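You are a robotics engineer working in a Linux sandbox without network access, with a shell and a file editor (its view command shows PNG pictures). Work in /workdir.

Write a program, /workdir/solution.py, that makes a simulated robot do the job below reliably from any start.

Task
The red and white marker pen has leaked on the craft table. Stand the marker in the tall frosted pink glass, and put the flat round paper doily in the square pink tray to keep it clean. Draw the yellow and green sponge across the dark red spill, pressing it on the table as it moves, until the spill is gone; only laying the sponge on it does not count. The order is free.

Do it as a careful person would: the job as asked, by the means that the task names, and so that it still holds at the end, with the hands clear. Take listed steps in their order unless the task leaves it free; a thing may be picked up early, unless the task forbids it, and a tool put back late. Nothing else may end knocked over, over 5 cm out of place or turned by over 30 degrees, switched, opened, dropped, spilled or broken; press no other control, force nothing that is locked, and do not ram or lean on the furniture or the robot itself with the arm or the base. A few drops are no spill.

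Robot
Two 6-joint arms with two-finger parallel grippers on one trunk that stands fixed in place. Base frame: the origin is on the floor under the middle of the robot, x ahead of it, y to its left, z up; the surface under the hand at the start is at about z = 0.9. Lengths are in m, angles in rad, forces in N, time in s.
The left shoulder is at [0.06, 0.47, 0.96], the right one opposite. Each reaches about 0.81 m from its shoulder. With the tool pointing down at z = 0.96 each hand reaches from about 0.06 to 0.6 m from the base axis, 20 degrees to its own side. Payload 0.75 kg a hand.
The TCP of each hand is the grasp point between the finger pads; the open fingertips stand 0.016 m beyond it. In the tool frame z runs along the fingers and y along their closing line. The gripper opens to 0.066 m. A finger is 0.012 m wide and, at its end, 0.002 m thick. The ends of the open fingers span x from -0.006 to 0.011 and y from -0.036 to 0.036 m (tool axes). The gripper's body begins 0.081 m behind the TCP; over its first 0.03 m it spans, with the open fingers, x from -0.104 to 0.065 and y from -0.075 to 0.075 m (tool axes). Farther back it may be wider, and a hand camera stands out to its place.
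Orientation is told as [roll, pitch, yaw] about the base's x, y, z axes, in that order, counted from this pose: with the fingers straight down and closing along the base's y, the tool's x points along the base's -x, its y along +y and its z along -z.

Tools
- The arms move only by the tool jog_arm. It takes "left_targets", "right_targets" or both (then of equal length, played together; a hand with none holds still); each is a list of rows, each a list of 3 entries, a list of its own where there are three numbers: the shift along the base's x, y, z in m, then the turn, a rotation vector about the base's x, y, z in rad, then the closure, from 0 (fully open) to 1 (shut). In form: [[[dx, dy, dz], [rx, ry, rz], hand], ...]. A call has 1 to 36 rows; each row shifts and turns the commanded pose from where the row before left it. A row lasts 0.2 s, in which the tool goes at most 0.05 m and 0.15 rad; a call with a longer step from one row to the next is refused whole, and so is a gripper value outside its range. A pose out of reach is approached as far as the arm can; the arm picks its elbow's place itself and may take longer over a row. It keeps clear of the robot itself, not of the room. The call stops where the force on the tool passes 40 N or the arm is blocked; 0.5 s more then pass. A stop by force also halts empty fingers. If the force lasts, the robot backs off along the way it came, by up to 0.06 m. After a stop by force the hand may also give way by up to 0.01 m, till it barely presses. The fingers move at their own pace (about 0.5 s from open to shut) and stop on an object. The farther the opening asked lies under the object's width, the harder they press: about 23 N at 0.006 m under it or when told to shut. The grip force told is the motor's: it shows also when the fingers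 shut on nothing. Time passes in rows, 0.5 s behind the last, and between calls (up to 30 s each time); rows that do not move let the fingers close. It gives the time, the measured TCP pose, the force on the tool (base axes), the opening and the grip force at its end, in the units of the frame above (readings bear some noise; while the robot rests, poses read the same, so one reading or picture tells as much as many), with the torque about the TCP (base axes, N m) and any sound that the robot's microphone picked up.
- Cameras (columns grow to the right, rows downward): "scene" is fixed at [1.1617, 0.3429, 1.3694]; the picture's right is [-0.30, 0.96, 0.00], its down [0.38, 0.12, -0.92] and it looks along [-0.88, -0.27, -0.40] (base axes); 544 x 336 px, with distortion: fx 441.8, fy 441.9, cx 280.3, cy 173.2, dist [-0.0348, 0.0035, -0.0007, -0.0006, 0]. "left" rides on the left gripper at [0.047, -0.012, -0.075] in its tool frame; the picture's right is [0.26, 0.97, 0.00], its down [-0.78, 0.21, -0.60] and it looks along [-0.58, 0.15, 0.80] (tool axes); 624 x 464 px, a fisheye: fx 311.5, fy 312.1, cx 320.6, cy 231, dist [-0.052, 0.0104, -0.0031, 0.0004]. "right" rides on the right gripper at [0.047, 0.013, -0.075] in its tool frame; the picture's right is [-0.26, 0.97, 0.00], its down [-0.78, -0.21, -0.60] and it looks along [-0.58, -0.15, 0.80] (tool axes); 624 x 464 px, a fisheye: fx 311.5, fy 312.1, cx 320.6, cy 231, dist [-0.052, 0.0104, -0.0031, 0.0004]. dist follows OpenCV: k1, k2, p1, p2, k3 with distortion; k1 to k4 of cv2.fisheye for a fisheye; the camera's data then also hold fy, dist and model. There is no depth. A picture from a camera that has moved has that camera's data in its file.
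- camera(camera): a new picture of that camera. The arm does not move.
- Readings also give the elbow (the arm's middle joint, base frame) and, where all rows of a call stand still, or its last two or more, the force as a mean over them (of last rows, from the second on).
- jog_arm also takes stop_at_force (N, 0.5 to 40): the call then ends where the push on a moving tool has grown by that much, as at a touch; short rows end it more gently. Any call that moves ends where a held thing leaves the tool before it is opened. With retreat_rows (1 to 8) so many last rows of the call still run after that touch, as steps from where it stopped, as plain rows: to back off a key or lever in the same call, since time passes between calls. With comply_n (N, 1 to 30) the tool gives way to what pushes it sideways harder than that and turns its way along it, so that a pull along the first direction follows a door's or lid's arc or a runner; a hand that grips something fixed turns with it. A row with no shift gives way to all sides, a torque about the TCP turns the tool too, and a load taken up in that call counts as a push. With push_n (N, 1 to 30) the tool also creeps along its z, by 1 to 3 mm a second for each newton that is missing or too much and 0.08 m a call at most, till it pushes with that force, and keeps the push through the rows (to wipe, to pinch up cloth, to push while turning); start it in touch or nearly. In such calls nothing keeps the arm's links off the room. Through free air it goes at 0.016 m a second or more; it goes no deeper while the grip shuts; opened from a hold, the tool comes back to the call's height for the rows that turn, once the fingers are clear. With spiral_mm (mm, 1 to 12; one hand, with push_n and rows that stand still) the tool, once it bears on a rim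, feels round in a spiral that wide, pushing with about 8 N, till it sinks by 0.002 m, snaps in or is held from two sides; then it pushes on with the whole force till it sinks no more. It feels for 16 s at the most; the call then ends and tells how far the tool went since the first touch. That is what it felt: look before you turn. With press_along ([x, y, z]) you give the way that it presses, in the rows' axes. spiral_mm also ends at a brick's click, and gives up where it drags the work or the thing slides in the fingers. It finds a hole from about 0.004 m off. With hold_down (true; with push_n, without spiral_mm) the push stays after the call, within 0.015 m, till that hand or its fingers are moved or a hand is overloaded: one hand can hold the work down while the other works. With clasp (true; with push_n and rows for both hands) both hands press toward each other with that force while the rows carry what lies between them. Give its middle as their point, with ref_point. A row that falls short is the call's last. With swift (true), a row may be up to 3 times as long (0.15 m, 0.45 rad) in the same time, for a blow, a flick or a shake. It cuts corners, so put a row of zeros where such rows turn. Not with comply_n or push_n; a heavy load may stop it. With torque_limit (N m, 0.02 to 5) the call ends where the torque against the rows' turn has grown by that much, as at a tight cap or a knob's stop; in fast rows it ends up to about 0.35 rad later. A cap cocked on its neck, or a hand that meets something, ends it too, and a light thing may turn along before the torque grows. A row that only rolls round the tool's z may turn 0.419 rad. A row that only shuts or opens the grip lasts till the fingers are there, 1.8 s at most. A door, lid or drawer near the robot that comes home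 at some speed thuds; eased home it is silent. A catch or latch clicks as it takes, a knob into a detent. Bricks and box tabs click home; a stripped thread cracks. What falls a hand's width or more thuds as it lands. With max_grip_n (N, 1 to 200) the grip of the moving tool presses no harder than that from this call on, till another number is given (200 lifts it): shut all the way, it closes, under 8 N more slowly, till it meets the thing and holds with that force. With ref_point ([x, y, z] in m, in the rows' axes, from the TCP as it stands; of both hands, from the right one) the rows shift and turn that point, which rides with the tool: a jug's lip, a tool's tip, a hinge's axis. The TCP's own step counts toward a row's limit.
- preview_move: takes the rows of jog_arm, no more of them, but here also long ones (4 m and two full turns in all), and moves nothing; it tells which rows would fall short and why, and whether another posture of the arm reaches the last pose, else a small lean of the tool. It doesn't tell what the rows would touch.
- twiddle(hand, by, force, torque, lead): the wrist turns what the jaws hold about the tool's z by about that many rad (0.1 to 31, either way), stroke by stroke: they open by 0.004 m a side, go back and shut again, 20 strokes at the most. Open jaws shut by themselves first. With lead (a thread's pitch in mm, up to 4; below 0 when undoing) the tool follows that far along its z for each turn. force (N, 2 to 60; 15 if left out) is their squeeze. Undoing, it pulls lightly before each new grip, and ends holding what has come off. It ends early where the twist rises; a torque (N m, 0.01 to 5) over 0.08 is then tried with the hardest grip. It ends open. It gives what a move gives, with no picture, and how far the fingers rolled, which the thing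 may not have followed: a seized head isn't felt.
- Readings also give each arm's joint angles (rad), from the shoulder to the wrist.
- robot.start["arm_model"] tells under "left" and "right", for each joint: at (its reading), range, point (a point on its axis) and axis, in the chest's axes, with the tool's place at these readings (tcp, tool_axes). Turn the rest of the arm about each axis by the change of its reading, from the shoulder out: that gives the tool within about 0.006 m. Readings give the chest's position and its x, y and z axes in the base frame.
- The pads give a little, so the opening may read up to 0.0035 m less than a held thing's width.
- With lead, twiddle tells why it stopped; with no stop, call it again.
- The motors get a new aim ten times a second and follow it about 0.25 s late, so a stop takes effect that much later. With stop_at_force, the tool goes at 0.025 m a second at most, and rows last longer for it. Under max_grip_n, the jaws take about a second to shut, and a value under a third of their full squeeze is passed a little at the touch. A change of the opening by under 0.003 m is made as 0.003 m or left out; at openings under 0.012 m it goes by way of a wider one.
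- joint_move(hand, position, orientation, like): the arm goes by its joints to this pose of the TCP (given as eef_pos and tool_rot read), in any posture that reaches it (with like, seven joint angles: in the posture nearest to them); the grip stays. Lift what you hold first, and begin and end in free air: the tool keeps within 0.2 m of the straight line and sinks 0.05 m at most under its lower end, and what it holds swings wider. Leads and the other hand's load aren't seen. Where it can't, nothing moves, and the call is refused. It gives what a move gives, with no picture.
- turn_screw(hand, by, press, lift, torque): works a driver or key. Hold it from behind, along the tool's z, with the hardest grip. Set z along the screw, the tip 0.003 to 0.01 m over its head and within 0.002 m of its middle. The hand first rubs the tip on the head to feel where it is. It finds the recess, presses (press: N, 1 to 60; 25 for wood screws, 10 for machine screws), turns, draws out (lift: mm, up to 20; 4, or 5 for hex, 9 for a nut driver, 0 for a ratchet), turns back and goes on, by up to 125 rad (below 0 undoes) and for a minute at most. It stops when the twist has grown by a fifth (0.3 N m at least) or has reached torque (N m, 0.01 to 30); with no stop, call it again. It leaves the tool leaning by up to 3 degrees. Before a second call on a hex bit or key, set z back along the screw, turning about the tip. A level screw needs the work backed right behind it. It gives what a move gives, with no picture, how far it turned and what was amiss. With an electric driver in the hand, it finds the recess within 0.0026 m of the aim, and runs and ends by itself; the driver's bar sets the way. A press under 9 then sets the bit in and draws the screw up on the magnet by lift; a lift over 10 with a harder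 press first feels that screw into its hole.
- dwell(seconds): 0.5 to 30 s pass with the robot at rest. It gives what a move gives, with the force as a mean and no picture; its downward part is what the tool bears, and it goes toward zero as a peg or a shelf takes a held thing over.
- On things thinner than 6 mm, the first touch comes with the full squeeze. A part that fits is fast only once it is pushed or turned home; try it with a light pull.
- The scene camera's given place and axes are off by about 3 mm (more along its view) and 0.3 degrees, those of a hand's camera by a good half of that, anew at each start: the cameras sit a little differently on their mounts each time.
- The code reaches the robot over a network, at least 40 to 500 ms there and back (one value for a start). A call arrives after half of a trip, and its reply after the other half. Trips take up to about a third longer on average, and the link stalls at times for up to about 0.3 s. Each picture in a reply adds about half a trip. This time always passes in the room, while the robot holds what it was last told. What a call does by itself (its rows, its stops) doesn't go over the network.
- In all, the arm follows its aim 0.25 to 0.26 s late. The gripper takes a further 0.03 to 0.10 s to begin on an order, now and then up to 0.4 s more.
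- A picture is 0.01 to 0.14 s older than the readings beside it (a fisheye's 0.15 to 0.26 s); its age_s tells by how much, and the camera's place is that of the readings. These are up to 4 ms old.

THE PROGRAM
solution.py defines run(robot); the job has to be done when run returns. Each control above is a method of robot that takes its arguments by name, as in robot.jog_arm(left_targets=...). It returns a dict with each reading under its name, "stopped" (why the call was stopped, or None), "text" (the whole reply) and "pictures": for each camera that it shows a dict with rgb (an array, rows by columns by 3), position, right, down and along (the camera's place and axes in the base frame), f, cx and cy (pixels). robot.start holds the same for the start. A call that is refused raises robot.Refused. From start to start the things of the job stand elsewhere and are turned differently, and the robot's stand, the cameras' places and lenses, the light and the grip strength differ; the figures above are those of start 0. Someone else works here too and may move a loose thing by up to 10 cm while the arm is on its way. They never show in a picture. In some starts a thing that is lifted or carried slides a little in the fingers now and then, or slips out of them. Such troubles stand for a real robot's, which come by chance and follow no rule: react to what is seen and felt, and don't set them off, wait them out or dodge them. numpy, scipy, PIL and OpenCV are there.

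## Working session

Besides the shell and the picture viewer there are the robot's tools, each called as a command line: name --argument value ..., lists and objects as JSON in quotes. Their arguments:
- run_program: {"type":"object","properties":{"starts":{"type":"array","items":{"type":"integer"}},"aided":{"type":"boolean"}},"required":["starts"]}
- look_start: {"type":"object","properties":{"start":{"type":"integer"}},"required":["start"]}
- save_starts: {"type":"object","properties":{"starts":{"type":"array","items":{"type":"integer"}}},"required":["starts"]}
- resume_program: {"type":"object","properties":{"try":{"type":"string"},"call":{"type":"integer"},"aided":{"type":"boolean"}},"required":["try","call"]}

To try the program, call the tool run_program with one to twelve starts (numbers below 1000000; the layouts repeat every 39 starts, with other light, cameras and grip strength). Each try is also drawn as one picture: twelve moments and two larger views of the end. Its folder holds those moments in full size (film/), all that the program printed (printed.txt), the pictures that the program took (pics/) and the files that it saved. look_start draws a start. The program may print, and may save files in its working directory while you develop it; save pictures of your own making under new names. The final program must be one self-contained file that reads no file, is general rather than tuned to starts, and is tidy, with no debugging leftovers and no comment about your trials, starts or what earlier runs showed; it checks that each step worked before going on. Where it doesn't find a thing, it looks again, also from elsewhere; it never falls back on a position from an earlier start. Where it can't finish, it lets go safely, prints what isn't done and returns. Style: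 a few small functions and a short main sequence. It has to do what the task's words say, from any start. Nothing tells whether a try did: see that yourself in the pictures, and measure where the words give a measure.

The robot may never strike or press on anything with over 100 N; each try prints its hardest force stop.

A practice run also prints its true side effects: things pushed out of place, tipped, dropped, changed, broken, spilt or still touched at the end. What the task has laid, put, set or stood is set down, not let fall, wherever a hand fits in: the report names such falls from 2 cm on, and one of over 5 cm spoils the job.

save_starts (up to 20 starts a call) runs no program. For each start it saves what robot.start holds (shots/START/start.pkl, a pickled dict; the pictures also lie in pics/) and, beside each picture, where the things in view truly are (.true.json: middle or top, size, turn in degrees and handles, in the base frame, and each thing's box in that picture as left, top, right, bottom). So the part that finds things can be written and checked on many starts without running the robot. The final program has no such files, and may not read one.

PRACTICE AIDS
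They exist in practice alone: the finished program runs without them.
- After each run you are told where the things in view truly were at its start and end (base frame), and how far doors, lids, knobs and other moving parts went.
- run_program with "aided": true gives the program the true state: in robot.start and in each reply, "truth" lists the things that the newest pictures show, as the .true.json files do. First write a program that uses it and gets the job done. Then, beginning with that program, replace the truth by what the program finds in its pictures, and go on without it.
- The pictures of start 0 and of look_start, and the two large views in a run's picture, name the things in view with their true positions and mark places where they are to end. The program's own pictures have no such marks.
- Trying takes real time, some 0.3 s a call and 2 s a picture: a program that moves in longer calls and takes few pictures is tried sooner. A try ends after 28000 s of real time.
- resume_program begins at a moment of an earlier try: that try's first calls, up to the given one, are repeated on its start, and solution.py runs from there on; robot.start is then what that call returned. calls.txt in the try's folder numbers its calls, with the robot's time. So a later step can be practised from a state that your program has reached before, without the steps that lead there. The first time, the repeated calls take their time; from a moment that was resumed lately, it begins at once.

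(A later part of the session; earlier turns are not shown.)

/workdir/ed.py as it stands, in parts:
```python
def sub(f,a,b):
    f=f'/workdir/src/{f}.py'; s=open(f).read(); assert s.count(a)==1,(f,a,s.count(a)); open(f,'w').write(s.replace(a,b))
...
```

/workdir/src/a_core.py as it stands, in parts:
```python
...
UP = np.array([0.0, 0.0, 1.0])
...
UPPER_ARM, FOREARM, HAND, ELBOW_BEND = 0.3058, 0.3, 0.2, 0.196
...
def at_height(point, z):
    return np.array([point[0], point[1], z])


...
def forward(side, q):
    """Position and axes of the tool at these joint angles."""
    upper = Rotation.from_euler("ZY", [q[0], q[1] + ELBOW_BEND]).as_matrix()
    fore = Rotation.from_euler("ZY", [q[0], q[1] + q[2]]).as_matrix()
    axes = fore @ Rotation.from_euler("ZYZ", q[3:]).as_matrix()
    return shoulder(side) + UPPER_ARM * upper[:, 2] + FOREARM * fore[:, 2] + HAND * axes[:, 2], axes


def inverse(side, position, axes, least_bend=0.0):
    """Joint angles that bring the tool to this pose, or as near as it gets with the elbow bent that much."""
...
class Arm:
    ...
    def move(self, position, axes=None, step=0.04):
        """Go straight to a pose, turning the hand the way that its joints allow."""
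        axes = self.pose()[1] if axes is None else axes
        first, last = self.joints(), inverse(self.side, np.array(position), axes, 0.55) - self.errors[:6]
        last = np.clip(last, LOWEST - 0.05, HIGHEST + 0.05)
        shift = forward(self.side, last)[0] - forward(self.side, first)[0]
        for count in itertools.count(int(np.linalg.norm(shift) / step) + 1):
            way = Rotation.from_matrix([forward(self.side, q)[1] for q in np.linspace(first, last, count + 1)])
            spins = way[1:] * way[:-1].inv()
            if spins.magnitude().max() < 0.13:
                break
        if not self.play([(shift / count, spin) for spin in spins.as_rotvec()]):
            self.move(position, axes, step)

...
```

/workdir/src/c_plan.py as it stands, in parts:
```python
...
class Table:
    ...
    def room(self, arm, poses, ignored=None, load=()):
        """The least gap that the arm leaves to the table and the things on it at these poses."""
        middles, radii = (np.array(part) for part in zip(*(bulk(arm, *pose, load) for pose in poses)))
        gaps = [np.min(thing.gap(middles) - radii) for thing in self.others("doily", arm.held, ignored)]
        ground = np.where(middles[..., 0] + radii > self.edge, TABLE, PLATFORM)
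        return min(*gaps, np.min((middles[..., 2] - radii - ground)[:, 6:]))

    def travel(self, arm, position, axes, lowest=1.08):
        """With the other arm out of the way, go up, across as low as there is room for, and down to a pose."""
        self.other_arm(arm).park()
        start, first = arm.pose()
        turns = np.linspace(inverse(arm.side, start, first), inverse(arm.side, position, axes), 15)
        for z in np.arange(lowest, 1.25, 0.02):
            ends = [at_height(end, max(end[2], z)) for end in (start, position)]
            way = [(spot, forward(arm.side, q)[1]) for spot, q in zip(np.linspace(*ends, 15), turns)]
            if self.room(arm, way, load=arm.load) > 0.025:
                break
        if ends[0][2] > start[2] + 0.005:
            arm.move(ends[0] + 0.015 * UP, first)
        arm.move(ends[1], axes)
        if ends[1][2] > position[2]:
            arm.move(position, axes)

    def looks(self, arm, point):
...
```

```bash
cd /workdir; cat src/d_steps.py
```

```text
# ---------------------------------------------------------------- picking up and setting down

OPENINGS = {"marker": 0.045, "tray": 0.035}  # before and after the grip


def marker_grips(marker, behind=0.0):
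    """Grips so far behind the marker's middle, leaning toward either end."""
    for end, askew, lean in itertools.product((0, 1), (0, -0.12, 0.12, -0.25, 0.25), np.arange(0.15, 0.9, 0.1)):
        axes = attitude(marker.yaw + end * np.pi + askew, lean)
        position = marker.place - behind * toward(marker.yaw + end * np.pi) - axes @ (0.003, 0, FINGERTIP - 0.008)
        position[2] = TABLE + 0.003 - (axes @ (0.011, 0, FINGERTIP))[2]
        yield Option(position, axes, -0.06 * axes[:, 2], -0.05 * end - 1.2 * abs(askew) - 0.4 * abs(lean - 0.45))


def tray_grips(tray, doily):
    """Pinches on a wall, best on the doily's side: lifted there, the tray does not drag the doily along."""
    for side, along, lean in itertools.product(range(4), (-1, 1), (0.0, 0.15, 0.3, 0.45)):
        out = tray.yaw + side * np.pi / 2
        axes = attitude(out + along * np.pi / 2, lean)
        position = tray.place + 0.096 * toward(out) + 0.008 * UP - axes @ (0.011, 0, FINGERTIP)
        facing = toward(out) @ toward(bearing(doily.place - tray.place))
        yield Option(position, axes, 0.07 * UP, min(facing, 0.6) - 0.2 * lean)


def pick(table, arm, name, grips):
    """Close the fingers on a thing, by the best of its grips."""
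    table.find(arm, name)
    arm.open(OPENINGS[name])
    position, axes = table.approach(arm, name, grips)
    arm.settle(position + 0.025 * UP, axes, within=0.002)
    arm.settle(position, axes, step=0.01)
    thing, (half_length, half_width, height, _) = table.things[name], SIZES[name]
    table.homes.setdefault(name, thing)
    spine = line(half_width - half_length, half_length - half_width, 11)[:, None] * toward(thing.yaw)
    arm.take(name, thing.place + height / 2 * UP + spine, min(half_width, 0.03))


def set_down(table, arm, goal):
    position, axes = carried(*arm.source, table.things[arm.held], goal)
    if arm.held == "tray":
        arm.settle(arm.source[0] + 0.014 * UP, within=0.004, step=0.01)
    else:
        table.travel(arm, position + 0.03 * UP, axes, lowest=0.96)
    arm.settle(position + 0.014 * UP, axes, within=0.004, step=0.015)
    arm.settle(position, axes, step=0.01)
    table.let_go(arm, OPENINGS[arm.held])
    arm.shift(0.07 * UP)
    arm.open()


def move_thing(table, name, goal):
    """Set a thing at another place, with the arm that does it best."""
    def grips(arm, thing):
        options = marker_grips(thing) if name == "marker" else tray_grips(thing, table.things["doily"])
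        return [grip for grip in options if ease(arm.side, *carried(grip.position, grip.axes, thing, goal)) > 0]

    arm = max(table.arms, key=lambda each: table.rate(each, grips(each, table.things[name]), name)[0])
    pick(table, arm, name, lambda thing: grips(arm, thing))
    set_down(table, arm, goal)
    if not table.find(arm, name).is_near(goal, 0.03, 0.35):
        raise Failed(f"the {name} did not stay where it was set")


def tray_home(table):
    """Put the tray back where it was, if it has been handled."""
    if "tray" in table.homes and not table.find(table.left, "tray").is_near(table.homes["tray"], 0.03, 0.35):
        move_thing(table, "tray", table.homes["tray"])


# ---------------------------------------------------------------- the marker

PEN_HALF, PEN_GRIP = 0.0675, 0.054  # from the pen's middle to its ends, and to where it is gripped
GLASS_TOP, GLASS_FLOOR = TABLE + 0.115, TABLE + 0.009

# A held pen in the tool's axes: its free end, and the way from the fingers to that end.
Pen = namedtuple("Pen", "tip way")


def end_grips(marker):
    return marker_grips(marker, PEN_GRIP)


def pen_in_hand(table, arm):
    """See by its red ends and pale barrel how the pen sits in the fingers, in which it may have swung or slid."""
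    view, marker, (start, first), (position, axes) = arm.look(), table.things["marker"], arm.source, arm.pose()
    capward = -np.sign(marker.local(start)[0])
    pivot = first.T @ (marker.place + 0.009 * UP - PEN_GRIP * capward * toward(marker.yaw) - start) * (1, 0, 1)
    swings, slides = np.mgrid[-0.4:1.3:0.01, -0.014:0.02:0.001].reshape(2, -1, 1)
    ways = Rotation.from_rotvec(swings * (0, 1, 0)).apply(first.T @ toward(bearing(np.cross(first[:, 1], UP))))
    middles, faces = pivot + (PEN_GRIP + slides) * ways, np.cross((0, 1, 0), ways)
    faces *= np.sign(faces @ (view.mount[0] - pivot))[:, None]

    # Marks along the side that faces the camera and past its end, then one on the gripped end and one beside it.
    marks = np.arange(-0.0665, 0.085, 0.002)
    parts = [marks > PEN_HALF, (capward * marks > 0.024) | (capward * marks < -0.059), True]
    rosy, pale = np.r_[np.select(parts, (-0.5, 1, -0.25)), 4, -4], np.r_[np.select(parts, (-0.2, 0, 0.25)), 0, 0]
    along, across = np.r_[marks, -PEN_HALF, -PEN_HALF], np.r_[np.full(len(marks), 0.007), -0.006, -0.012]
    points = middles[:, None] + along[:, None] * ways[:, None] + across[:, None] * faces[:, None]
    seen = {kind: 2 * view.sample(share, position + points @ axes.T) - 1 for kind, share in colours(view.rgb).items()}
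    fits = (seen["rosy"] @ rosy + np.minimum(seen["frosted"], -seen["rosy"]) @ pale) / np.abs([rosy, pale]).sum()
    best = np.argmax(fits - 0.15 * swings[:, 0] ** 2)
    pen = Pen(middles[best] + PEN_HALF * ways[best], ways[best])
    dev("pen", round(fits[best], 2), swings[best].round(2), slides[best].round(3), "mid", position + axes @ middles[best], (axes @ pen.way).round(2), dev_truth("marker"))
    if fits[best] < 0.45 or not arm.holding():
        raise Failed("the marker is not seen in the hand")
    arm.load = [(*(pen.tip - back * pen.way), 0.012) for back in line(0.007, 0.128, 11)]
    return pen


def upright(heading, pen):
    """Tool axes at which the held pen points straight down."""
    return attitude(heading, np.arctan2(pen.way[2], -pen.way[0]) - np.pi / 2)


def insertions(glass, pen):
    """Poses with the pen in the glass; on the way in, the glass shows in the gap between the fingers."""
    for heading in np.arange(0, 2 * np.pi, 0.2):
        axes = upright(heading, pen)
        position = at_height(glass.place, GLASS_FLOOR + 0.006) - axes @ pen.tip
        offset = 0.125 * UP + 0.04 * axes[:, 1] - 0.04 * toward(heading)
        yield Option(position, axes, offset, min(ease("right", position + offset, axes), 0.4))


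def hang_over_glass(table, arm):
    """Bring the held pen upright over the glass; returns the pose at which it is in."""
    pen = pen_in_hand(table, arm)
    _, axes = table.approach(arm, "glass", lambda glass: insertions(glass, pen))
    heading, mouth = bearing(np.cross(axes[:, 1], UP)), at_height(table.things["glass"].place, GLASS_TOP + 0.015)
    for _ in range(4):
        aimed, axes = pen, upright(heading, pen)
        if ease(arm.side, mouth - axes @ pen.tip, axes) < -0.05:
            break
        arm.settle(mouth - axes @ pen.tip, axes, within=0.002)
        pen = pen_in_hand(table, arm)
        if np.linalg.norm(pen.tip - aimed.tip) < 0.004:
            return at_height(mouth, GLASS_FLOOR + 0.006) - axes @ pen.tip, axes
        arm.shift(0.03 * UP)
    raise Failed("the marker does not hold still in the fingers")


def marker_stands(table, arm):
    """Whether the marker's red end shows just above the glass from two sides; from a third it may glare."""
    place, sightings = table.things["glass"].place, 0
    for view in table.looks(arm, place + 0.08 * UP):
        top = match("standing marker", [view], place - 0.015, place + 0.015)
        dev("top", top)
        sightings += top.fit > 0.3
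        if sightings == 2:
            table.things["marker"] = Thing("standing marker", place)
            return True
    return False


def stand_marker(table):
    arm = table.right
    if table.things["glass"].gap(table.things["marker"].place) < 0.06 and marker_stands(table, arm):
        return
    if table.rate(arm, end_grips(table.things["marker"]), "marker")[0] < 0.25:
        handy = table.free_place("marker", lambda goal: table.rate(arm, end_grips(goal), "marker")[0] > 0.5)
        move_thing(table, "marker", handy)
    table.find(arm, "glass", least=2)
    pick(table, arm, "marker", end_grips)
    arm.shift(0.06 * UP)
    position, axes = hang_over_glass(table, arm)
    position[2] = max(position[2], GLASS_TOP + 0.018)
    arm.settle(position + 0.06 * UP, axes, within=0.004)
    arm.settle(position, axes, within=0.004)
    table.let_go(arm, 0.04)
    arm.shift(-0.05 * axes[:, 2] + 0.03 * UP)
    arm.shift(0.06 * UP)
    arm.open()
    if not marker_stands(table, arm):
        raise Failed("the marker does not stand in the glass")


# ---------------------------------------------------------------- the sponge and the spill

FINGER_GAP = 0.026  # between the fingertips that press on the sponge
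RUB = 0.04  # how far the sponge is to travel over each bit of ink


def waypoints(start, goal, pitch):
    count = int(np.linalg.norm(goal.place - start.place) / pitch) + 2
    places, yaws = np.linspace(start.place, goal.place, count), np.linspace(start.yaw, goal.yaw, count)
    return [Thing(start.name, place, yaw) for place, yaw in zip(places, yaws)]


def paired(table):
    """Whether the sponge lies on the doily, which may then cling to it."""
    return table.may_cling and table.things["sponge"].gap(table.things["doily"].place) < DOILY_RADIUS + 0.005


def trailing(table, pose):
    """Where a doily that clings to the sponge is when the sponge has come to this pose."""
    return Thing("doily", carried(table.things["doily"].place, np.eye(3), table.things["sponge"], pose)[0])


def train(table, pose):
    return [pose, trailing(table, pose)] if paired(table) else [pose]


def way_is_free(table, sponge, goal):
    """Whether the sponge can go straight to the goal, pushing nothing aside and taking the doily over no ink."""
    def gaps(things):
        points = np.concatenate([thing.footprint() for thing in things])
        return ([other.gap(points).min() - 0.012 for other in table.others(*(thing.name for thing in things))]
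                + [doily.gap(table.ink).min(initial=1) - 0.003 for doily in things[1:]])

    least = np.minimum(np.subtract(gaps(train(table, sponge)), 0.001), 0)
    return all(np.all(gaps(train(table, pose)) >= least) for pose in waypoints(sponge, goal, 0.03)[:0:-1])


def sponge_presses(table, arm, sponge, goal):
    """Poses from which two fingertips draw the sponge to the goal; pressed behind its middle, it does not roll."""
    spot = sponge.place - 0.025 * toward(bearing(goal.place - sponge.place) - (goal.yaw - sponge.yaw) / 2)
    for heading, lean in itertools.product(sponge.yaw + np.arange(24) * np.pi / 12, (0.15, 0.3, 0.45, 0.6, 0.75)):
        axes = attitude(heading, lean)
        tips = spot + np.outer((-1, 1), (FINGER_GAP / 2 + 0.002) * axes[:, 1])
        if sponge.gap(tips).max() < -0.003 and tips[:, 0].min() > table.edge + 0.008:
            position = spot + 0.0255 * UP - axes @ (0.009, 0, FINGERTIP)
            poses = [carried(position, axes, sponge, pose) for pose in waypoints(sponge, goal, 0.03)]
            slack = min(ease(arm.side, *pose) for pose in (poses[-1], poses[len(poses) // 2]))
            if slack > 0.05 and table.room(arm, poses, "sponge") > 0.008:
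                yield Option(position, axes, 0.05 * UP, min(slack, 0.25) - 0.3 * lean)


def drawing_arm(table, sponge, goal):
    """The arm that can best draw the sponge straight to the goal, if either can."""
    if not way_is_free(table, sponge, goal):
        return None
    worths = [table.rate(arm, sponge_presses(table, arm, sponge, goal), "sponge")[0] for arm in table.arms]
    return table.arms[np.argmax(worths)] if max(worths) > -np.inf else None


def stroke(table, arm, goal):
    """Press the sponge on the table and draw it to the goal; returns the poses that it was seen to go between."""
    arm.open()
    position, axes = table.approach(arm, "sponge", lambda sponge: sponge_presses(table, arm, sponge, goal))
    sponge = table.things["sponge"]
    table.homes.setdefault("sponge", sponge)
    if not way_is_free(table, sponge, goal):
        return sponge, sponge
    arm.open(FINGER_GAP)
    arm.settle(position + 0.025 * UP, axes, within=0.002)
    arm.settle(position, axes, within=0.002, step=0.008)
    for pose in waypoints(sponge, goal, 0.025)[1:]:
        arm.move(*carried(position, axes, sponge, pose), step=0.012)
        dev("drag", pose.place[:2].round(3), dev_truth("sponge"))
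    arm.shift(0.06 * UP)
    arm.open()
    moved = {thing.name: thing for thing in train(table, goal)}
    table.things.update(moved)
    table.find(arm, "sponge")
    if "doily" in moved:
        table.find(table.nearer_arm(moved["doily"].place), "doily")
    return sponge, table.things["sponge"]


def draw_sponge(table, goal):
    """Draw the sponge to the goal, straight or round a corner."""
    for _ in range(5):
        sponge = table.things["sponge"]
        if sponge.is_near(goal, 0.015, 0.3):
            return
        aside = toward(bearing(goal.place - sponge.place) + np.pi / 2)
        corners = [Thing("sponge", (sponge.place + goal.place) / 2 + distance * sign * aside, goal.yaw)
                   for distance in (0.03, 0.06, 0.09, 0.13) for sign in (1, -1)]
        for stop in (goal, *(corner for corner in corners if corner.place[0] > table.edge + 0.05)):
            arm = drawing_arm(table, sponge, stop)
            if arm and (stop is goal or drawing_arm(table, stop, goal)):
                stroke(table, arm, stop)
                break
        else:
            raise Failed("there is no way to draw the sponge along")
    raise Failed("the sponge does not follow the fingers")


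def sponge_home(table):
    """Draw the sponge back to where it was, but not over the table's edge."""
    if "sponge" in table.homes:
        home = table.homes["sponge"]
        table.find(table.nearer_arm(table.things["sponge"].place), "sponge")
        inward = np.clip(table.edge + 0.01 - home.footprint()[:, 0].min(), 0, 0.02)
        draw_sponge(table, Thing("sponge", home.place + (inward, 0, 0), home.yaw))


def rubbing(start, goal, points):
    """How far the sponge travels over each of these points on a stroke."""
    covered = [pose.gap(points) < -0.007 for pose in waypoints(start, goal, 0.01)]
    return np.mean(covered, axis=0) * np.linalg.norm(goal.place - start.place)


def best_stroke(table, ink, wanted):
    """The arm and the goal of the stroke that gives the ink most of the rubbing it wants, and can be undone."""
    sponge = table.things["sponge"]
    home = table.homes.get("sponge", sponge)
    yaw = home.yaw + sum(angle(doily.place - home.place, doily.place - table.spill.mean(axis=0))
                         for doily in train(table, home)[1:])  # a doily that clings is kept behind the sponge
    places = grid(ink.min(axis=0) - 0.06, ink.max(axis=0) + 0.06, 0.015).reshape(-1, 3)
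    goals = [Thing("sponge", place, yaw) for place in places if place[0] > table.edge + 0.05]

    def worth(goal):
        gain = np.minimum(rubbing(sponge, goal, ink), wanted).sum() / wanted.sum()
        return gain - 0.3 * np.linalg.norm(goal.place - sponge.place) if gain else -1

    for goal in sorted(goals, key=worth, reverse=True):
        arm = drawing_arm(table, sponge, goal)
        if arm and drawing_arm(table, goal, sponge):
            return arm, goal
    raise Failed("there is no way to draw the sponge to the spill")


def stains(table):
    """The points round the spill's place that show ink, looked at from two sides."""
    low, high = table.spill.min(axis=0), table.spill.max(axis=0)
    views = list(itertools.islice(table.looks(table.nearer_arm(low + high), (low + high) / 2), 2))
    spots = ink_spots(views, low - 0.05, high + 0.05, table.others("glass", "doily"))
    dev("stains", [(len(s), s.mean(axis=0)[:2].round(3).tolist()) for s in spots])
    return np.concatenate([np.zeros((0, 3)), *spots])


def wipe_spill(table):
    """Draw the sponge to and fro until it has passed over all the ink, take it away, and look."""
    table.find(table.nearer_arm(table.things["sponge"].place), "sponge")
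    table.ink = ink = stains(table)[::3]
    wanted = np.full(len(ink), RUB)
    for _ in range(8):
        if len(table.ink):
            wanted = np.maximum(wanted - rubbing(*stroke(table, *best_stroke(table, ink, wanted)), ink), 0)
            table.ink = ink[wanted > RUB / 2]
    sponge_home(table)
    if len(stains(table)):
        raise Failed("some of the spill is left")


def tidy_up(table):
    tray_home(table)
    sponge_home(table)
```

```bash
cd /workdir; cat src/e_doily.py src/x_main.py src/z_log.py; cat sq.sh ctx.sh ed.py
```

```text
# ---------------------------------------------------------------- the doily

INSIDE_EDGE = 0.042  # how far from the table's edge the doily's middle is to lie for the pinch


def sideways(heading, pitch):
    """Tool axes with the fingers one above the other, pointing to the heading and down by the pitch."""
    return attitude(heading, np.pi / 2 - pitch, np.pi / 2)


def edge_pinches(place, edge):
    """Pinches on the part of a doily at this place that hangs over the table's edge."""
    for heading in line(-0.5, 0.5, 11):
        axes = sideways(heading, 0.25)
        tips = place - toward(heading) * (place[0] - edge + 0.012 + 0.01 * abs(heading)) / np.cos(heading)
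        position, offset = tips - FINGERTIP * axes[:, 2], -0.055 * toward(heading)
        if min(ease("left", position + step, axes) for step in (offset, 0.1 * UP)) > 0.1:
            yield Option(position, axes, offset, -0.3 * abs(heading))


def doily_route(table):
    """Points on a way from the doily to the table's edge: one that needs little cleared away, and is short."""
    doily, home = table.things["doily"], table.homes.get("tray", table.things["tray"])

    def worth(way):
        gaps = {name: thing.gap(way).min() - DOILY_RADIUS for name, thing in table.things.items()}
        return (min(gaps["glass"], gaps["marker"], 0.03), min(home.gap(way[-1]) - DOILY_RADIUS, 0.015),
                int(gaps["sponge"] > 0.012) + int(gaps["tray"] > 0.012), -np.linalg.norm(way[-1] - way[0]))

    ends = [np.array([table.edge + INSIDE_EDGE, y, TABLE]) for y in np.arange(-0.15, 0.3, 0.01)]
    return max((np.linspace(doily.place, end, 12) for end in ends if any(edge_pinches(end, table.edge))), key=worth)


def doily_presses(doily, goal):
    """Poses with the fingertips on the doily's middle, from which they can slide it to the goal."""
    radial = bearing((doily.place + goal) / 2 - shoulder("left"))
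    for askew, lean in itertools.product((0, -0.5, 0.5), (0.0, 0.15, 0.3, 0.45, 0.6)):
        axes = attitude(radial + askew, lean)
        position = doily.place - axes @ (0.011, 0, FINGERTIP)
        if ease("left", position + goal - doily.place, axes) > 0.1:
            yield Option(position, axes, -0.06 * axes[:, 2], -0.3 * lean - 0.1 * abs(askew))


def slide_doily(table, goal):
    arm, planned = table.left, table.things["doily"]
    position, axes = table.approach(arm, "doily", lambda doily: doily_presses(doily, goal))
    doily = table.things["doily"]
    if doily.is_near(planned, 0.02, 1):
        arm.press(position, axes)
        for _ in range(2):
            arm.shift(at_height(position + goal - doily.place - arm.pose()[0], 0), step=0.012)
        arm.shift(0.07 * UP)
        arm.open()
        table.things["doily"] = Thing("doily", goal)


def clear_of(places, thing, margin):
    """Whether a doily at these places keeps that far from the thing."""
    return np.min(thing.gap(places)) > DOILY_RADIUS + margin


def free_doily(table):
    """Draw the sponge off the doily, unless a tug shows that the doily clings to it."""
    while paired(table):
        spot = table.find(table.left, "doily").place
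        if not clear_of(spot, table.find(table.left, "tray"), 0.004):
            move_thing(table, "tray", table.free_place("tray", lambda goal: clear_of(spot, goal, 0.03)))
        sponge = table.things["sponge"]
        off = table.free_place("sponge", lambda goal: goal.gap(spot) > sponge.gap(spot) + 0.02
                               and drawing_arm(table, sponge, goal))
        before, after = stroke(table, drawing_arm(table, sponge, off), off)
        if after.gap(spot) < before.gap(spot) + 0.012:
            raise Failed("the sponge does not follow the fingers")
        if paired(table) and after.gap(table.things["doily"].place) < before.gap(spot) + 0.006:
            print("The doily clings to the sponge: the two are moved together, and the sponge stays on the tray's rim")
            table.homes["sponge"] = after
            return
    table.may_cling = False


def doily_to_edge(table):
    """Clear a way and slide the doily along it, until it hangs over the table's edge."""
    for _ in range(8):
        doily = table.find(table.left, "doily")
        if doily.place[0] < table.edge + INSIDE_EDGE + 0.012 and any(edge_pinches(doily.place, table.edge)):
            return
        tray, sponge = table.find(table.left, "tray"), table.things["sponge"]
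        route = doily_route(table)
        dev("route", route[-1])
        if not clear_of(route, tray, 0.004):
            move_thing(table, "tray", table.free_place("tray", lambda goal: clear_of(route, goal, 0.015)))
        elif not clear_of(route, sponge, 0.004):
            draw_sponge(table, table.free_place("sponge", lambda goal: clear_of(route, goal, 0.025)
                                                and drawing_arm(table, sponge, goal)))
        else:
            slide_doily(table, route[-1])
    raise Failed("the doily could not be slid to the table's edge")


def pinch(table, arm, options, opening):
    """Bring the open fingers over and under what hangs over the edge; returns how far the doily's middle lies ahead."""
    arm.open(opening)
    position, axes, offset, _ = table.best(arm, options, "sponge" if paired(table) else None)
    table.travel(arm, position + offset + 0.05 * UP, axes)
    for share in (1, 0.7, 0.4, 0):
        arm.settle(position + share * offset, axes, within=0.004 if share else 0.003)
    return np.linalg.norm((table.things["doily"].place - position - FINGERTIP * axes[:, 2])[:2])


def disc(middle, *directions):
    """Points that fill a doily which lies along these two directions."""
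    return middle + np.concatenate([ring(radius, int(500 * radius)) for radius in (0.08, 0.055, 0.03)]) @ directions


def pick_doily(table, arm):
    ahead = pinch(table, arm, edge_pinches(table.find(arm, "doily").place, table.edge), 0.045)
    position, axes = arm.pose()
    arm.take("doily", disc(position + (FINGERTIP + ahead) * axes[:, 2], axes[:, 0], axes[:, 2]), 0.007)
    arm.shift(0.07 * UP + 0.016 * toward(bearing(axes[:, 2])))
    return ahead


def layings(tray, ahead):
    """Poses at which the held doily slopes down onto the middle of the tray."""
    for askew in np.arange(0.15, 2.2, 0.15):
        heading = bearing(tray.place - shoulder("left")) + askew
        axes = sideways(heading, 0.7)
        position = tray.place - ahead * toward(heading) + 0.022 * UP - FINGERTIP * axes[:, 2]
        yield Option(position, axes, 0.13 * UP, -0.1 * abs(askew - 1.1))


def lay_doily(table, arm, ahead):
    position, axes = table.approach(arm, "tray", lambda tray: layings(tray, ahead))
    arm.settle(position + 0.07 * UP, axes, within=0.005)
    arm.settle(position, axes, step=0.01)
    if not arm.holding():
        raise Failed("the doily has slipped out of the fingers")
    table.let_go(arm, 0.02)
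    arm.shift(-0.045 * toward(bearing(axes[:, 2])) + 0.025 * UP, step=0.008)
    arm.shift(0.08 * UP)
    arm.open()


def doily_in_tray(table):
    """Whether the doily shows well inside the tray, from two sides."""
    views = list(itertools.islice(table.looks(table.left, table.things["tray"].place), 2))
    tray = table.refit("tray", views, 0.03)
    doily = match("laid doily", views, tray.place - 0.05, tray.place + 0.05)
    dev("laid", doily, dev_doily())
    if doily.fit < 0.42 or np.abs(tray.local(doily.place)).max() > 0.025:
        return False
    table.things.update(tray=tray, doily=Thing("doily", doily.place))
    return True


def sponge_pinches(table, sponge, depth=0.008, slack=0.1, askews=(0, -0.15, 0.15, -0.3, 0.3)):
    """Pinches, at least so deep, on a sponge that hangs over the table's edge with the doily behind it."""
    inward = bearing(trailing(table, sponge).place - sponge.place)
    for heading in inward + np.array(askews):
        axes, offset = sideways(heading, 0.25), -0.07 * toward(heading)
        tips = sponge.place - toward(inward) * (sponge.place[0] - table.edge + 0.007 + 0.01 * abs(heading)) / np.cos(inward)
        position = tips + 0.016 * UP - FINGERTIP * axes[:, 2]
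        if (abs(inward) < 0.7 and sponge.gap(tips - depth * toward(heading)) < 0
                and min(ease("left", position + step, axes) for step in (0, offset, 0.2 * UP)) > slack):
            yield Option(position, axes, offset, -abs(heading - inward))


def edge_stroke(table, sponge, home):
    """The arm and the goal of the next stroke toward the edge; a large turn is made short of it."""
    inward = trailing(table, sponge).place - sponge.place
    goals = [Thing("sponge", (table.edge + x, y), sponge.yaw + angle(inward, toward(heading)))
             for x in (0.011, 0.018) for y in np.arange(-0.1, 0.2, 0.01) for heading in line(-0.4, 0.2, 7)]
    goals.sort(key=lambda goal: np.linalg.norm(goal.place - sponge.place) + 0.05 * abs(goal.yaw - sponge.yaw))
    for goal in goals:
        if any(sponge_pinches(table, goal, 0.011, 0.48, [0])) and clear_of(trailing(table, goal).place, home, 0.02):
            for short in (0.04, 0) if abs(goal.yaw - sponge.yaw) > 0.4 else (0,):
                stop = Thing("sponge", goal.place + (short, 0, 0), goal.yaw)
                if arm := drawing_arm(table, sponge, stop):
                    return arm, stop
    raise Failed("there is no way to draw the sponge to the table's edge")


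def pair_to_edge(table):
    """Draw the sponge, and the doily with it, until the sponge hangs over the table's edge."""
    home = table.homes.get("tray", table.things["tray"])
    for _ in range(6):
        sponge, doily = (table.find(table.left, name) for name in ("sponge", "doily"))
        if not paired(table):
            raise Failed("the doily has come off the sponge")
        if any(sponge_pinches(table, sponge)) and clear_of(doily.place, home, 0.004):
            return
        stroke(table, *edge_stroke(table, sponge, home))
    raise Failed("the sponge does not follow the fingers")


def letting_down(tray, heading, ahead, askew):
    """Poses that let the doily down from the held sponge onto its far rim, then tilt the sponge off the fingers."""
    for slope, tilt in [(slope, 0.15) for slope in line(1.35, 0, 8)] + [(0, 0.55)]:
        spin = turn(0, 0, heading) @ turn(0, tilt, 0)
        rim = tray.place + turn(0, 0, heading) @ (DOILY_RADIUS * (1 - 2 * np.cos(slope)) + 0.006, 0,
                                                  DOILY_RADIUS * 2 * np.sin(slope) + 0.019)
        axes = spin @ sideways(askew, 0.25)
        yield rim + spin @ (DOILY_RADIUS - ahead, 0, 0.016) - FINGERTIP * axes[:, 2], axes


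def pair_layings(tray, ahead, askew):
    """Poses at which the held sponge lies over a corner of the tray, and the doily inside it."""
    for corner, off in itertools.product(range(4), line(-0.3, 0.3, 7)):
        way = list(letting_down(tray, tray.yaw + (corner + 0.5) * np.pi / 2 + off, ahead, askew))
        (first, axes), (last, _) = way[0], way[-2]
        slack = min(ease("left", *pose) for pose in way)
        if slack > 0:
            yield Option(last, axes, first - last + 0.02 * UP, min(slack, 0.15) - 0.7 * abs(off))


def carry_pair(table, arm):
    """Lift the sponge with the doily hanging from it, and let the doily down into the tray."""
    sponge, doily = table.things["sponge"], table.things["doily"]
    ahead = pinch(table, arm, sponge_pinches(table, sponge), FULL_OPENING)
    inward = bearing(doily.place - sponge.place)
    askew, hanging = angle(toward(inward), arm.pose()[1][:, 2]), sideways(inward, 1.1)
    middle = doily.place + DOILY_RADIUS * (hanging[:, 2] - toward(inward))
    arm.take("sponge", disc(middle, hanging[:, 2], hanging[:, 0]), 0.007, opening=0.012)
    arm.shift(0.2 * UP)
    position, _ = table.approach(arm, "tray", lambda tray: pair_layings(tray, ahead, askew))
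    tray = table.things["tray"]
    for position, axes in letting_down(tray, bearing(tray.place - position), ahead, askew):
        arm.settle(position, axes, within=0.005, step=0.012)
        dev("lower", dev_truth("sponge"), dev_doily())
    table.let_go(arm)
    dev("open", dev_truth("sponge"), dev_doily())
    table.homes.pop("sponge", None)
    table.things["doily"] = Thing("doily", tray.place)
    arm.shift(-0.05 * axes[:, 2] - 0.01 * UP, step=0.008)
    dev("back", dev_truth("sponge"), dev_doily())
    arm.shift(0.1 * UP)


def put_doily(table):
    if table.things["tray"].gap(table.things["doily"].place) < 0 and doily_in_tray(table):
        return
    if paired(table):
        pair_to_edge(table)
        tray_home(table)
        carry_pair(table, table.left)
    else:
        doily_to_edge(table)
        tray_home(table)
        lay_doily(table, table.left, pick_doily(table, table.left))
    if not doily_in_tray(table):
        raise Failed("the doily does not lie in the tray")


# ---------------------------------------------------------------- the job

def attempt(table, step, what, tries=4):
    """Do a step, clearing the hands and trying again when it fails; tells whether it is done."""
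    for _ in range(tries):
        try:
            step(table)
            return True
        except (Failed, table.left.robot.Refused) as trouble:
            print(f"Could not {what}: {trouble}")
        for _ in range(3):
            try:
                table.clear_hands()
                break
            except (Failed, table.left.robot.Refused) as trouble:
                print(f"Could not clear the hands: {trouble}")
    print(f"NOT DONE: {what}")
    return False


def run(robot):
    table = Table(robot)
    if attempt(table, Table.study, "find the things on the table", tries=2):
        attempt(table, stand_marker, "stand the marker in the glass")
        attempt(table, free_doily, "take the sponge off the doily")
        steps = [(put_doily, "put the doily in the tray"), (wipe_spill, "wipe up the spill")]
        for step, what in reversed(steps) if paired(table) else steps:
            attempt(table, step, what)
        attempt(table, tidy_up, "put the tray and the sponge back")
        attempt(table, Table.clear_hands, "take the hands away")


# ---- development logging (not part of the final program)
import pickle as _pk, time as _tm
np.set_printoptions(precision=4, suppress=True, linewidth=200)
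LOG = []; TRUTH = {}; SPY = []
class Spy:
    def __init__(s, robot):
        s.r = robot; s.start = robot.start; s.Refused = robot.Refused; s.n = 0; s.arms = []; s.calls = open('moves.txt', 'w'); s.note(robot.start); SPY.append(s)
    def note(s, r):
        for t in r.get('truth', []) or []:
            o = TRUTH.get(t['name'])
            if o and t['name'] in _NAMES.values() and np.linalg.norm(np.subtract(o['centre'], t['centre'])) > 0.008 and not any(_NAMES.get(a.held) == t['name'] for a in s.arms):
                print('   # MOVED', t['name'], o['centre'], t['centre'], o.get('yaw', ''), t.get('yaw', ''), file=s.calls)
            TRUTH[t['name']] = t
    def __getattr__(s, name):
        def call(**k):
            r = getattr(s.r, name)(**k); s.n += 1; s.note(r)
            if name == 'camera':
                pic = {a: b for a, b in r['pictures'][k['camera']].items() if a != 'rgb'}
                arm = [a for a in s.arms if a.side == k['camera']]
                LOG.append(dict(n=s.n, cam=k['camera'], pic=pic, truth=dict(TRUTH), reading={a: b for a, b in arm[0].reading.items() if a != 'pictures'} if arm else None,
                                errors=[a.errors.copy() for a in s.arms], load=list(arm[0].load) if arm else [], things={k: (t.name, t.place.copy(), t.yaw) for k, t in TABLES[0].things.items()}))
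                _pk.dump(LOG, open('log.pkl', 'wb'))
                print(s.n, 'camera', k['camera'], file=s.calls, flush=True)
            elif name == 'jog_arm':
                h = 'left' if 'left_targets' in k else 'right'
                a = [a for a in s.arms if a.side == h][0]; old = a.reading; a.reading = r; p, R = a.pose(); a.reading = old
                print(s.n, h[0], f"t={r['time_s']:.1f}", len(k[h + '_targets']), p, R[:, 2].round(2), 'F', r[h + '_contact_force'], 'w', r[h + '_grip_width'], r[h + '_finger_force'],
                      r['stopped'] or '', r.get('sound', ''), file=s.calls, flush=True)
            return r
        return call
_init = Arm.__init__
def _spy_init(self, robot, side):
    _init(self, robot, side)
    if isinstance(robot, Spy): robot.arms.append(self)
Arm.__init__ = _spy_init
TABLES = []
_tinit = Table.__init__
def _spy_tinit(self, robot): _tinit(self, robot); TABLES.append(self)
Table.__init__ = _spy_tinit
if 'run' in globals():
    _run = run
    def run(robot): _run(Spy(robot))
_NAMES = {'marker': 'marker pen', 'standing marker': 'marker pen', 'sponge': 'sponge', 'tray': 'doily tray', 'doily': 'flat paper doily', 'glass': 'frosted glass'}
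def dev_truth(name):
    t = TRUTH.get(_NAMES.get(name))
    return '' if not t else f"true {t['centre']} {t.get('yaw', '')} {t.get('tilt', '')}"
def dev_doily():
    d, t = TRUTH.get('flat paper doily'), TRUTH.get('doily tray')
    return '' if not d else f"{(np.array(d['centre']) - [*t['centre'][:2], 0.9]).round(3)} top {d['top_z']} open {d['lies_open']} z {[c[2] for c in d['own_corners']]}"
def dev(what, *a):
    if a and isinstance(a[0], Thing):
        t = a[0]; a = (t.name, *a[1:], f"fit {t.fit:.2f}", t.place[:2].round(3), f"{np.degrees(t.yaw):.0f}", dev_truth(t.name))
    print('   #', what, *a, file=SPY[0].calls if SPY else None, flush=True)
#!/bin/bash
# sq.sh run from to : compact log by call number
f=$(ls -d runs/$1 | tail -1)/moves.txt
grep -v "MOVED wooden\|MOVED pink tum" $f | awk -v a=$2 -v b=$3 '{ if ($1 ~ /^[0-9]+$/) n=$1; if (n>=a && n<=b) print }' | sed 's/; the commanded pose is now the measured one//; s/stopped in row//; s/ t=[0-9.]*//; s/  */ /g; s/\[ /[/g; s/, / /g' | grep -E "${4:-.}" | cut -c1-${5:-135}
#!/bin/bash
# ctx.sh run pattern before after [nth]
f=runs/$1/moves.txt; n=$(grep -nE "$2" $f | sed -n "${5:-1}p" | cut -d: -f1); sed -n "$((n-$3)),$((n+$4))p" $f | grep -v "^[0-9]* camera\|MOVED wooden\|MOVED pink tum" | sed 's/ (the readings.*//; s/; the commanded.*//; s/ t=[0-9.]*//; s/  */ /g; s/\[ /[/g; s/, / /g; s/stopped in //' | cut -c1-${W:-150}
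def sub(f,a,b):
    f=f'/workdir/src/{f}.py'; s=open(f).read(); assert s.count(a)==1,(f,a,s.count(a)); open(f,'w').write(s.replace(a,b))
def between(f,a,b,new):
    f=f'/workdir/src/{f}.py'; s=open(f).read(); i=s.index(a); j=s.index(b,i) if b else len(s); open(f,'w').write(s[:i]+new+s[j:])
```

```bash
cd /workdir; ls runs | tail -15; f=$(ls -d runs/045*102* | tail -1); echo $f; cat $f/printed.txt; grep -n "force" $f/moves.txt | head; cat mock.py
```

```text
044_start47
044_start73
044_start76
045_start100
045_start101
045_start102
045_start103
045_start104
045_start105
045_start107
045_start108
045_start109
045_start110
045_start111
045_start117
runs/045_start102
Could not stand the marker in the glass: the right arm stopped in row 20 (right hand): the force on the tool passed its limit at 40 N (the readings are from after the stop); the commanded pose is now the measured one
Could not stand the marker in the glass: the right arm stopped in row 20 (right hand): the force on the tool passed its limit at 40 N (the readings are from after the stop); the commanded pose is now the measured one
Could not stand the marker in the glass: the right arm stopped in row 20 (right hand): the force on the tool passed its limit at 40 N (the readings are from after the stop); the commanded pose is now the measured one
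Could not stand the marker in the glass: the right arm stopped in row 20 (right hand): the force on the tool passed its limit at 40 N (the readings are from after the stop); the commanded pose is now the measured one
NOT DONE: stand the marker in the glass
82:75 r t=123.1 20 [ 0.4513 -0.2657  1.0795] [-0.36  0.03 -0.93] F [18.0, 7.0, 8.8] w 0.045 0.0 stopped in row 20 (right hand): the force on the tool passed its limit at 40 N (the readings are from after the stop); the commanded pose is now the measured one 
112:98 r t=162.3 20 [ 0.4515 -0.2669  1.0776] [-0.37  0.03 -0.93] F [18.3, 7.1, 9.7] w 0.045 0.1 stopped in row 20 (right hand): the force on the tool passed its limit at 40 N (the readings are from after the stop); the commanded pose is now the measured one 
142:121 r t=201.1 20 [ 0.4505 -0.2656  1.0802] [-0.36  0.02 -0.93] F [18.6, 7.5, 10.2] w 0.045 0.0 stopped in row 20 (right hand): the force on the tool passed its limit at 40 N (the readings are from after the stop); the commanded pose is now the measured one 
172:144 r t=240.4 20 [ 0.4524 -0.2655  1.0757] [-0.37  0.04 -0.93] F [20.4, 8.8, 9.1] w 0.045 0.1 stopped in row 20 (right hand): the force on the tool passed its limit at 40 N (the readings are from after the stop); the commanded pose is now the measured one 
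"""planner check with a perfect kinematic robot and true places"""
from off import *
from dev import truth
from scipy.spatial.transform import Rotation as Rot
import io,contextlib,os
N={'marker':'marker pen','sponge':'sponge','tray':'doily tray','doily':'flat paper doily','glass':'frosted glass'}
def tyaw(t):
    if 'yaw' in t: return np.radians(t['yaw'])
    c=np.array(t['corners']); e=[c[1]-c[0]+c[2]-c[3],c[2]-c[1]+c[3]-c[0]]; e=max(e,key=lambda v:np.linalg.norm(v[:2])); return np.arctan2(e[1],e[0])
def one(arg):
    s,seed=arg
    S=lib('a_core','b_find','c_plan','d_steps','e_doily','x_main'); notes=[]; log=[]
    S.dev=lambda *a: log.append(a); S.dev_truth=lambda n:''; S.dev_doily=lambda:''
    class Rb:
        class Refused(Exception): pass
        def __init__(r):
            r.p={k:np.array([0.28,0.45*v,1.2]) for k,v in S.SIDES.items()}; r.R={k:S.attitude(0) for k in S.SIDES}; r.w={k:0.066 for k in S.SIDES}; r.start=r.read(); r.worst=(9,); r.n=0; r.tight=(9,)
        def read(r):
            d={'stopped':None}
            for k in S.SIDES: d[k+'_eef_pos']=r.p[k].copy(); d[k+'_tool_rot']=Rot.from_matrix(r.R[k]@S.attitude(0).T).as_euler('xyz'); d[k+'_grip_width']=r.w[k]; d[k+'_contact_force']=[0,0,0]; d[k+'_finger_force']=10*(abs(r.w[k]-0.0136)<1e-6)
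            return d
        def jog_arm(r,**k):
            (key,rows),=k.items(); h=key.split('_')[0]; r.n+=1; arm=T.arms[h=='right']
            for sh,sp,c in rows:
                assert np.linalg.norm(sh)<=0.05 and np.linalg.norm(sp)<=0.15
                r.p[h]=r.p[h]+sh; r.R[h]=Rot.from_rotvec(sp).as_matrix()@r.R[h]; r.w[h]=0.066*(1-c)+(0.0016 if c==1 or abs(0.066*(1-c)-0.012)<1e-6 else 0)
                q=S.inverse(h,r.p[h],r.R[h]); e=min(1.4-abs(q[1]),q[2]-0.5,2.9-q[2],3.0-abs(q[3]),q[4]-0.1,2.25-q[4],3.05-abs(q[5]))
                if e<r.worst[0]: r.worst=(round(e,2),h,r.p[h].round(2),q.round(1))
                m,rad=S.bulk(arm,r.p[h],r.R[h])
                for n in ('glass',):
                    g=np.min(T.things[n].gap(m)-rad)
                    if g<r.tight[0] and not (np.linalg.norm((r.p[h]-T.things[n].place)[:2])<0.06 and r.p[h][2]>1.02): r.tight=(round(g,3),r.p[h].round(2))
            return r.read()
    rb=Rb(); T=S.Table(rb); tr=truth(s)
    for n,k in N.items(): T.things[n]=S.Thing(n,tr[k]['centre'],0 if n in('doily','glass') else tyaw(tr[k]))
    d=T.things['doily'].place; T.edge=d[0]-0.15; c=d+(0.085,-0.16,0); g=S.grid(c-0.06,c+0.06,0.004).reshape(-1,3); T.spill=g[np.hypot((g-c)[:,0]/0.055,(g-c)[:,1]/0.039)<1]
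    T.ink=T.spill; caught=s in (3,8,34,35,37,38); tag=''; g=S.grid((0.2,-0.8),(0.85,0.8),0.005).reshape(-1,3); T.clutter=np.concatenate([T.spill,g[(g[:,1]>d[1]+0.42)|(g[:,1]<d[1]-0.66)|(np.linalg.norm(g-d-(0.33,0.04,0),axis=1)<0.05)|(np.linalg.norm(g-d-(0.2,-0.5,0),axis=1)<0.09)]])
    if seed:
        rng=np.random.default_rng(seed*100+s); n=rng.choice(list(N))
        for _ in range(200):
            t=S.Thing(n,T.things[n].place+rng.uniform(0.05,0.1)*S.toward(rng.uniform(0,6.3)),T.things[n].yaw+rng.uniform(-.5,.5)*(n in S.SYMMETRY))
            f=t.footprint()
            if f[:,0].min()>T.edge+0.01 and f[:,1].max()<d[1]+0.42 and f[:,1].min()>d[1]-0.66 and t.gap(T.spill).min()>0 and all(o.gap(f).min()>0.02 for o in T.others(n,*(['tray'] if n=='doily' else ['doily'] if n=='tray' else []))): T.things[n]=t; tag=f'{n}@{t.place[:2].round(2)}'; break
    S.Arm.look=lambda a:None
    S.Table.refit=lambda t,n,v,r:t.things[n]
    def laid(t): t.things['doily']=S.Thing('doily',t.things['tray'].place); return True
    S.doily_in_tray=laid
    S.Table.survey=lambda t,lower=0:(_ for _ in ()).throw(S.Failed('no lookout'))
    def pen(table,arm):
        marker,(start,first)=table.things['marker'],arm.source; along=first.T@(-np.sign(marker.local(start)[0])*S.toward(marker.yaw)); pivot=first.T@(marker.place+0.009*S.UP-start)-S.PEN_GRIP*along
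        return S.Pen(pivot+(S.PEN_GRIP+S.PEN_HALF)*along,along)
    S.pen_in_hand=pen; st={'ink':True}
    def stands(table,arm):
        n=len(list(table.looks(arm,table.things['glass'].place+0.08*S.UP)))
        if n<2: notes.append(f'glass looks {n}')
        if table.things['glass'].gap(table.things['marker'].place)<0: table.things['marker']=S.Thing('standing marker',table.things['glass'].place); return True
    S.marker_stands=stands
    def stains(table):
        n=len(list(table.looks(table.nearer_arm(c),c)))
        if n<2: notes.append(f'spill looks {n}')
        r=table.spill if st['ink'] else []; st['ink']=False; return r
    S.stains=stains
    fn=S.move_thing
    def w(t,name,goal): notes.append(f"{name}{(goal.place-t.things[name].place)[:2].round(2)}"); fn(t,name,goal)
    S.move_thing=w
    fs=S.stroke
    def w2(t,arm,goal):
        notes.append(arm.side[0]+(f'{goal.place[:2].round(2)}' if 'L' in os.environ else '')); old=t.things['doily']; r=fs(t,arm,goal)
        if not caught: t.things['doily']=old
        return r
    S.stroke=w2
    S.print=lambda *a:None
    for step in (S.stand_marker,S.free_doily,*[S.put_doily,S.wipe_spill][::-1 if caught else 1],S.tidy_up):
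        if step is S.wipe_spill: notes.append('W')
        if step is S.put_doily: notes.append('D')
        try: step(T)
        except S.Failed as e: notes.append(f'FAIL {step.__name__}: {e}'); T.clear_hands()
    route=[l[1][1].round(2) for l in log if l[0]=='route']
    return f"{s:2d} {tag} calls {rb.n} y{route[-1:]} {''.join(n if len(n)==1 else f' {n} ' for n in notes)} | limit {rb.worst if rb.worst[0]<0.05 else rb.worst[0]} glass {rb.tight if rb.tight[0]<0.015 else rb.tight[0]}".replace('np.float64','').replace('array','')
if __name__=='__main__':
    from multiprocessing import Pool
    for l in Pool(2).imap(one,[(s,int(k)) for k in sys.argv[1:] for s in ([int(x) for x in os.environ['L'].split(',')] if 'L' in os.environ else range(39))]): print(l,flush=True)
```

```bash
cd /workdir; cp -r src src_v6; python3 - <<'E'
from ed import *
sub('a_core','''        shift = forward(self.side, last)[0] - forward(self.side, first)[0]
        for count in itertools.count(int(np.linalg.norm(shift) / step) + 1):
''','''        shift = forward(self.side, last)[0] - forward(self.side, first)[0]
        step = min(step, 0.035 * (min(first[2], last[2]) - ELBOW_BEND))  # a stretched arm feels its friction more
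        for count in itertools.count(int(np.linalg.norm(shift) / step) + 1):
''')
sub('c_plan','''            ends = [at_height(end, max(end[2], z)) for end in (start, position)]
            way = [(spot, forward(arm.side, q)[1]) for spot, q in zip(np.linspace(*ends, 15), turns)]
            if self.room(arm, way, load=arm.load) > 0.025:
                break
        if ends[0][2] > start[2] + 0.005:
            arm.move(ends[0] + 0.015 * UP, first)
        arm.move(ends[1], axes)
        if ends[1][2] > position[2]:
            arm.move(position, axes)
''','''            ends = [spot if spot[2] > z else forward(arm.side, inverse(arm.side, at_height(spot, z), held, 0.75))[0]
                    for spot, held in ((start, first), (position, axes))]
            way = [(spot, forward(arm.side, q)[1]) for spot, q in zip(np.linspace(*ends, 15), turns)]
            if self.room(arm, way, load=arm.load) > 0.025:
                break
        if z > start[2] + 0.005:
            arm.move(ends[0] + 0.015 * UP, first)
        arm.move(ends[1], axes)
        if z >= position[2]:
            arm.move(position, axes)
''')
E
time python3 mock.py 0 | cut -c1-170
```

```text
 0  calls 207 y[(0.01)] D tray[0.02 0.06]  tray[-0.02 -0.06] Wrrrrrr | limit 0.2 glass 0.08
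 1  calls 146 y[(0.11)] DWrrrr | limit 0.2 glass 0.122
 2  calls 158 y[(0.05)] D tray[0.02 0.01] Wrrrr | limit 0.18 glass 0.026
 3  calls 232 y[]  tray[0.12 0.05] rWrrrrrDrr tray[-0.12 -0.05]  | limit 0.2 glass 0.091
 4  calls 158 y[(0.1)] DWrrrrr | limit 0.15 glass 0.098
 5  calls 216 y[(-0.02)]  tray[0.  0.1] rDr tray[ 0.  -0.1] Wrrrr | limit 0.1 glass 0.075
 6  calls 160 y[(0.27)] D tray[0.1  0.04]  tray[-0.1  -0.04] Wrrr | limit 0.2 glass 0.024
 7  calls 140 y[(0.05)] DWrrrr | limit 0.2 glass 0.063
 8  calls 220 y[] rWrrrrrDrr | limit 0.13 glass 0.061
 9  calls 139 y[(0.1)] DWrrrr | limit 0.2 glass 0.071
10  calls 137 y[(0.1)] DWrrrr | limit 0.1 glass 0.074
11  calls 172 y[(0.29)] D tray[0.03 0.01]  tray[-0.03 -0.01] Wllll | limit 0.2 glass 0.12
12  calls 147 y[(0.09)] lDWrrr | limit 0.2 glass 0.076
13  calls 173 y[(0.05)] DrWrrrrr | limit 0.2 glass 0.073
14  calls 145 y[(0.1)] D tray[0.01 0.01] Wrrr | limit 0.19 glass 0.062
15  calls 173 y[(0.1)] D tray[0.01 0.01] Wrrrrr | limit 0.1 glass 0.092
16  calls 174 y[(0.0)] D tray[0.05 0.  ]  tray[-0.05  0.  ] Wrrrr | limit 0.2 glass 0.111
17  calls 137 y[(0.0)] DWrrrr | limit 0.1 glass 0.087
18  calls 205 y[(-0.02)] D tray[0.   0.13] r tray[ 0.   -0.13] Wrlrr | limit 0.2 glass 0.057
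19  calls 137 y[(0.05)] DWrrrr | limit 0.13 glass 0.041
20  calls 102 y[] DWrrrr | limit 0.2 glass 0.024
21  calls 86 y[] DWrrr | limit 0.2 glass 0.082
22  calls 156 y[(0.05)]  marker[0.04 0.  ] DWrrrr | limit 0.2 glass 0.021
23  calls 139 y[(-0.02)] DrWrrr | limit 0.1 glass 0.115
24  calls 155 y[(0.01)] D tray[0.05 0.05]  tray[-0.05 -0.05] Wrrr | limit 0.1 glass 0.061
25  calls 119 y[(0.11)] DWrrr | limit 0.2 glass 0.037
26  calls 121 y[(0.05)] DWrrr | limit 0.2 glass 0.025
27  calls 142 y[(0.05)] DWrrrr | limit 0.2 glass 0.125
28  calls 171 y[(0.26)] D tray[0.06 0.06] l tray[-0.06 -0.06] Wlll | limit 0.2 glass 0.074
29  calls 125 y[(0.05)] DWrrr | limit 0.2 glass 0.016
30  calls 100 y[] DWrrrr | limit 0.2 glass 0.078
31  calls 102 y[] DWrrrr | limit 0.2 glass 0.027
32  calls 188 y[(0.09)] D tray[0.01 0.03] r tray[-0.01 -0.03] Wrrrl | limit 0.19 glass 0.089
33  calls 138 y[(0.05)] DWrrrr | limit 0.18 glass 0.119
34  calls 213 y[] rWrrrrrDrr | limit 0.18 glass 0.109
35  calls 241 y[]  tray[0.02 0.06] rWrrrrDrr tray[-0.02 -0.06]  | limit 0.2 glass 0.036
36  calls 103 y[] DWllll | limit 0.2 glass 0.07
37  calls 185 y[] rWrrrDrr | limit 0.2 glass 0.063
38  calls 212 y[] lWrrrrrDrr | limit 0.15 glass 0.063
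real	0m57.673s
user	1m50.015s
sys	0m0.217s
```

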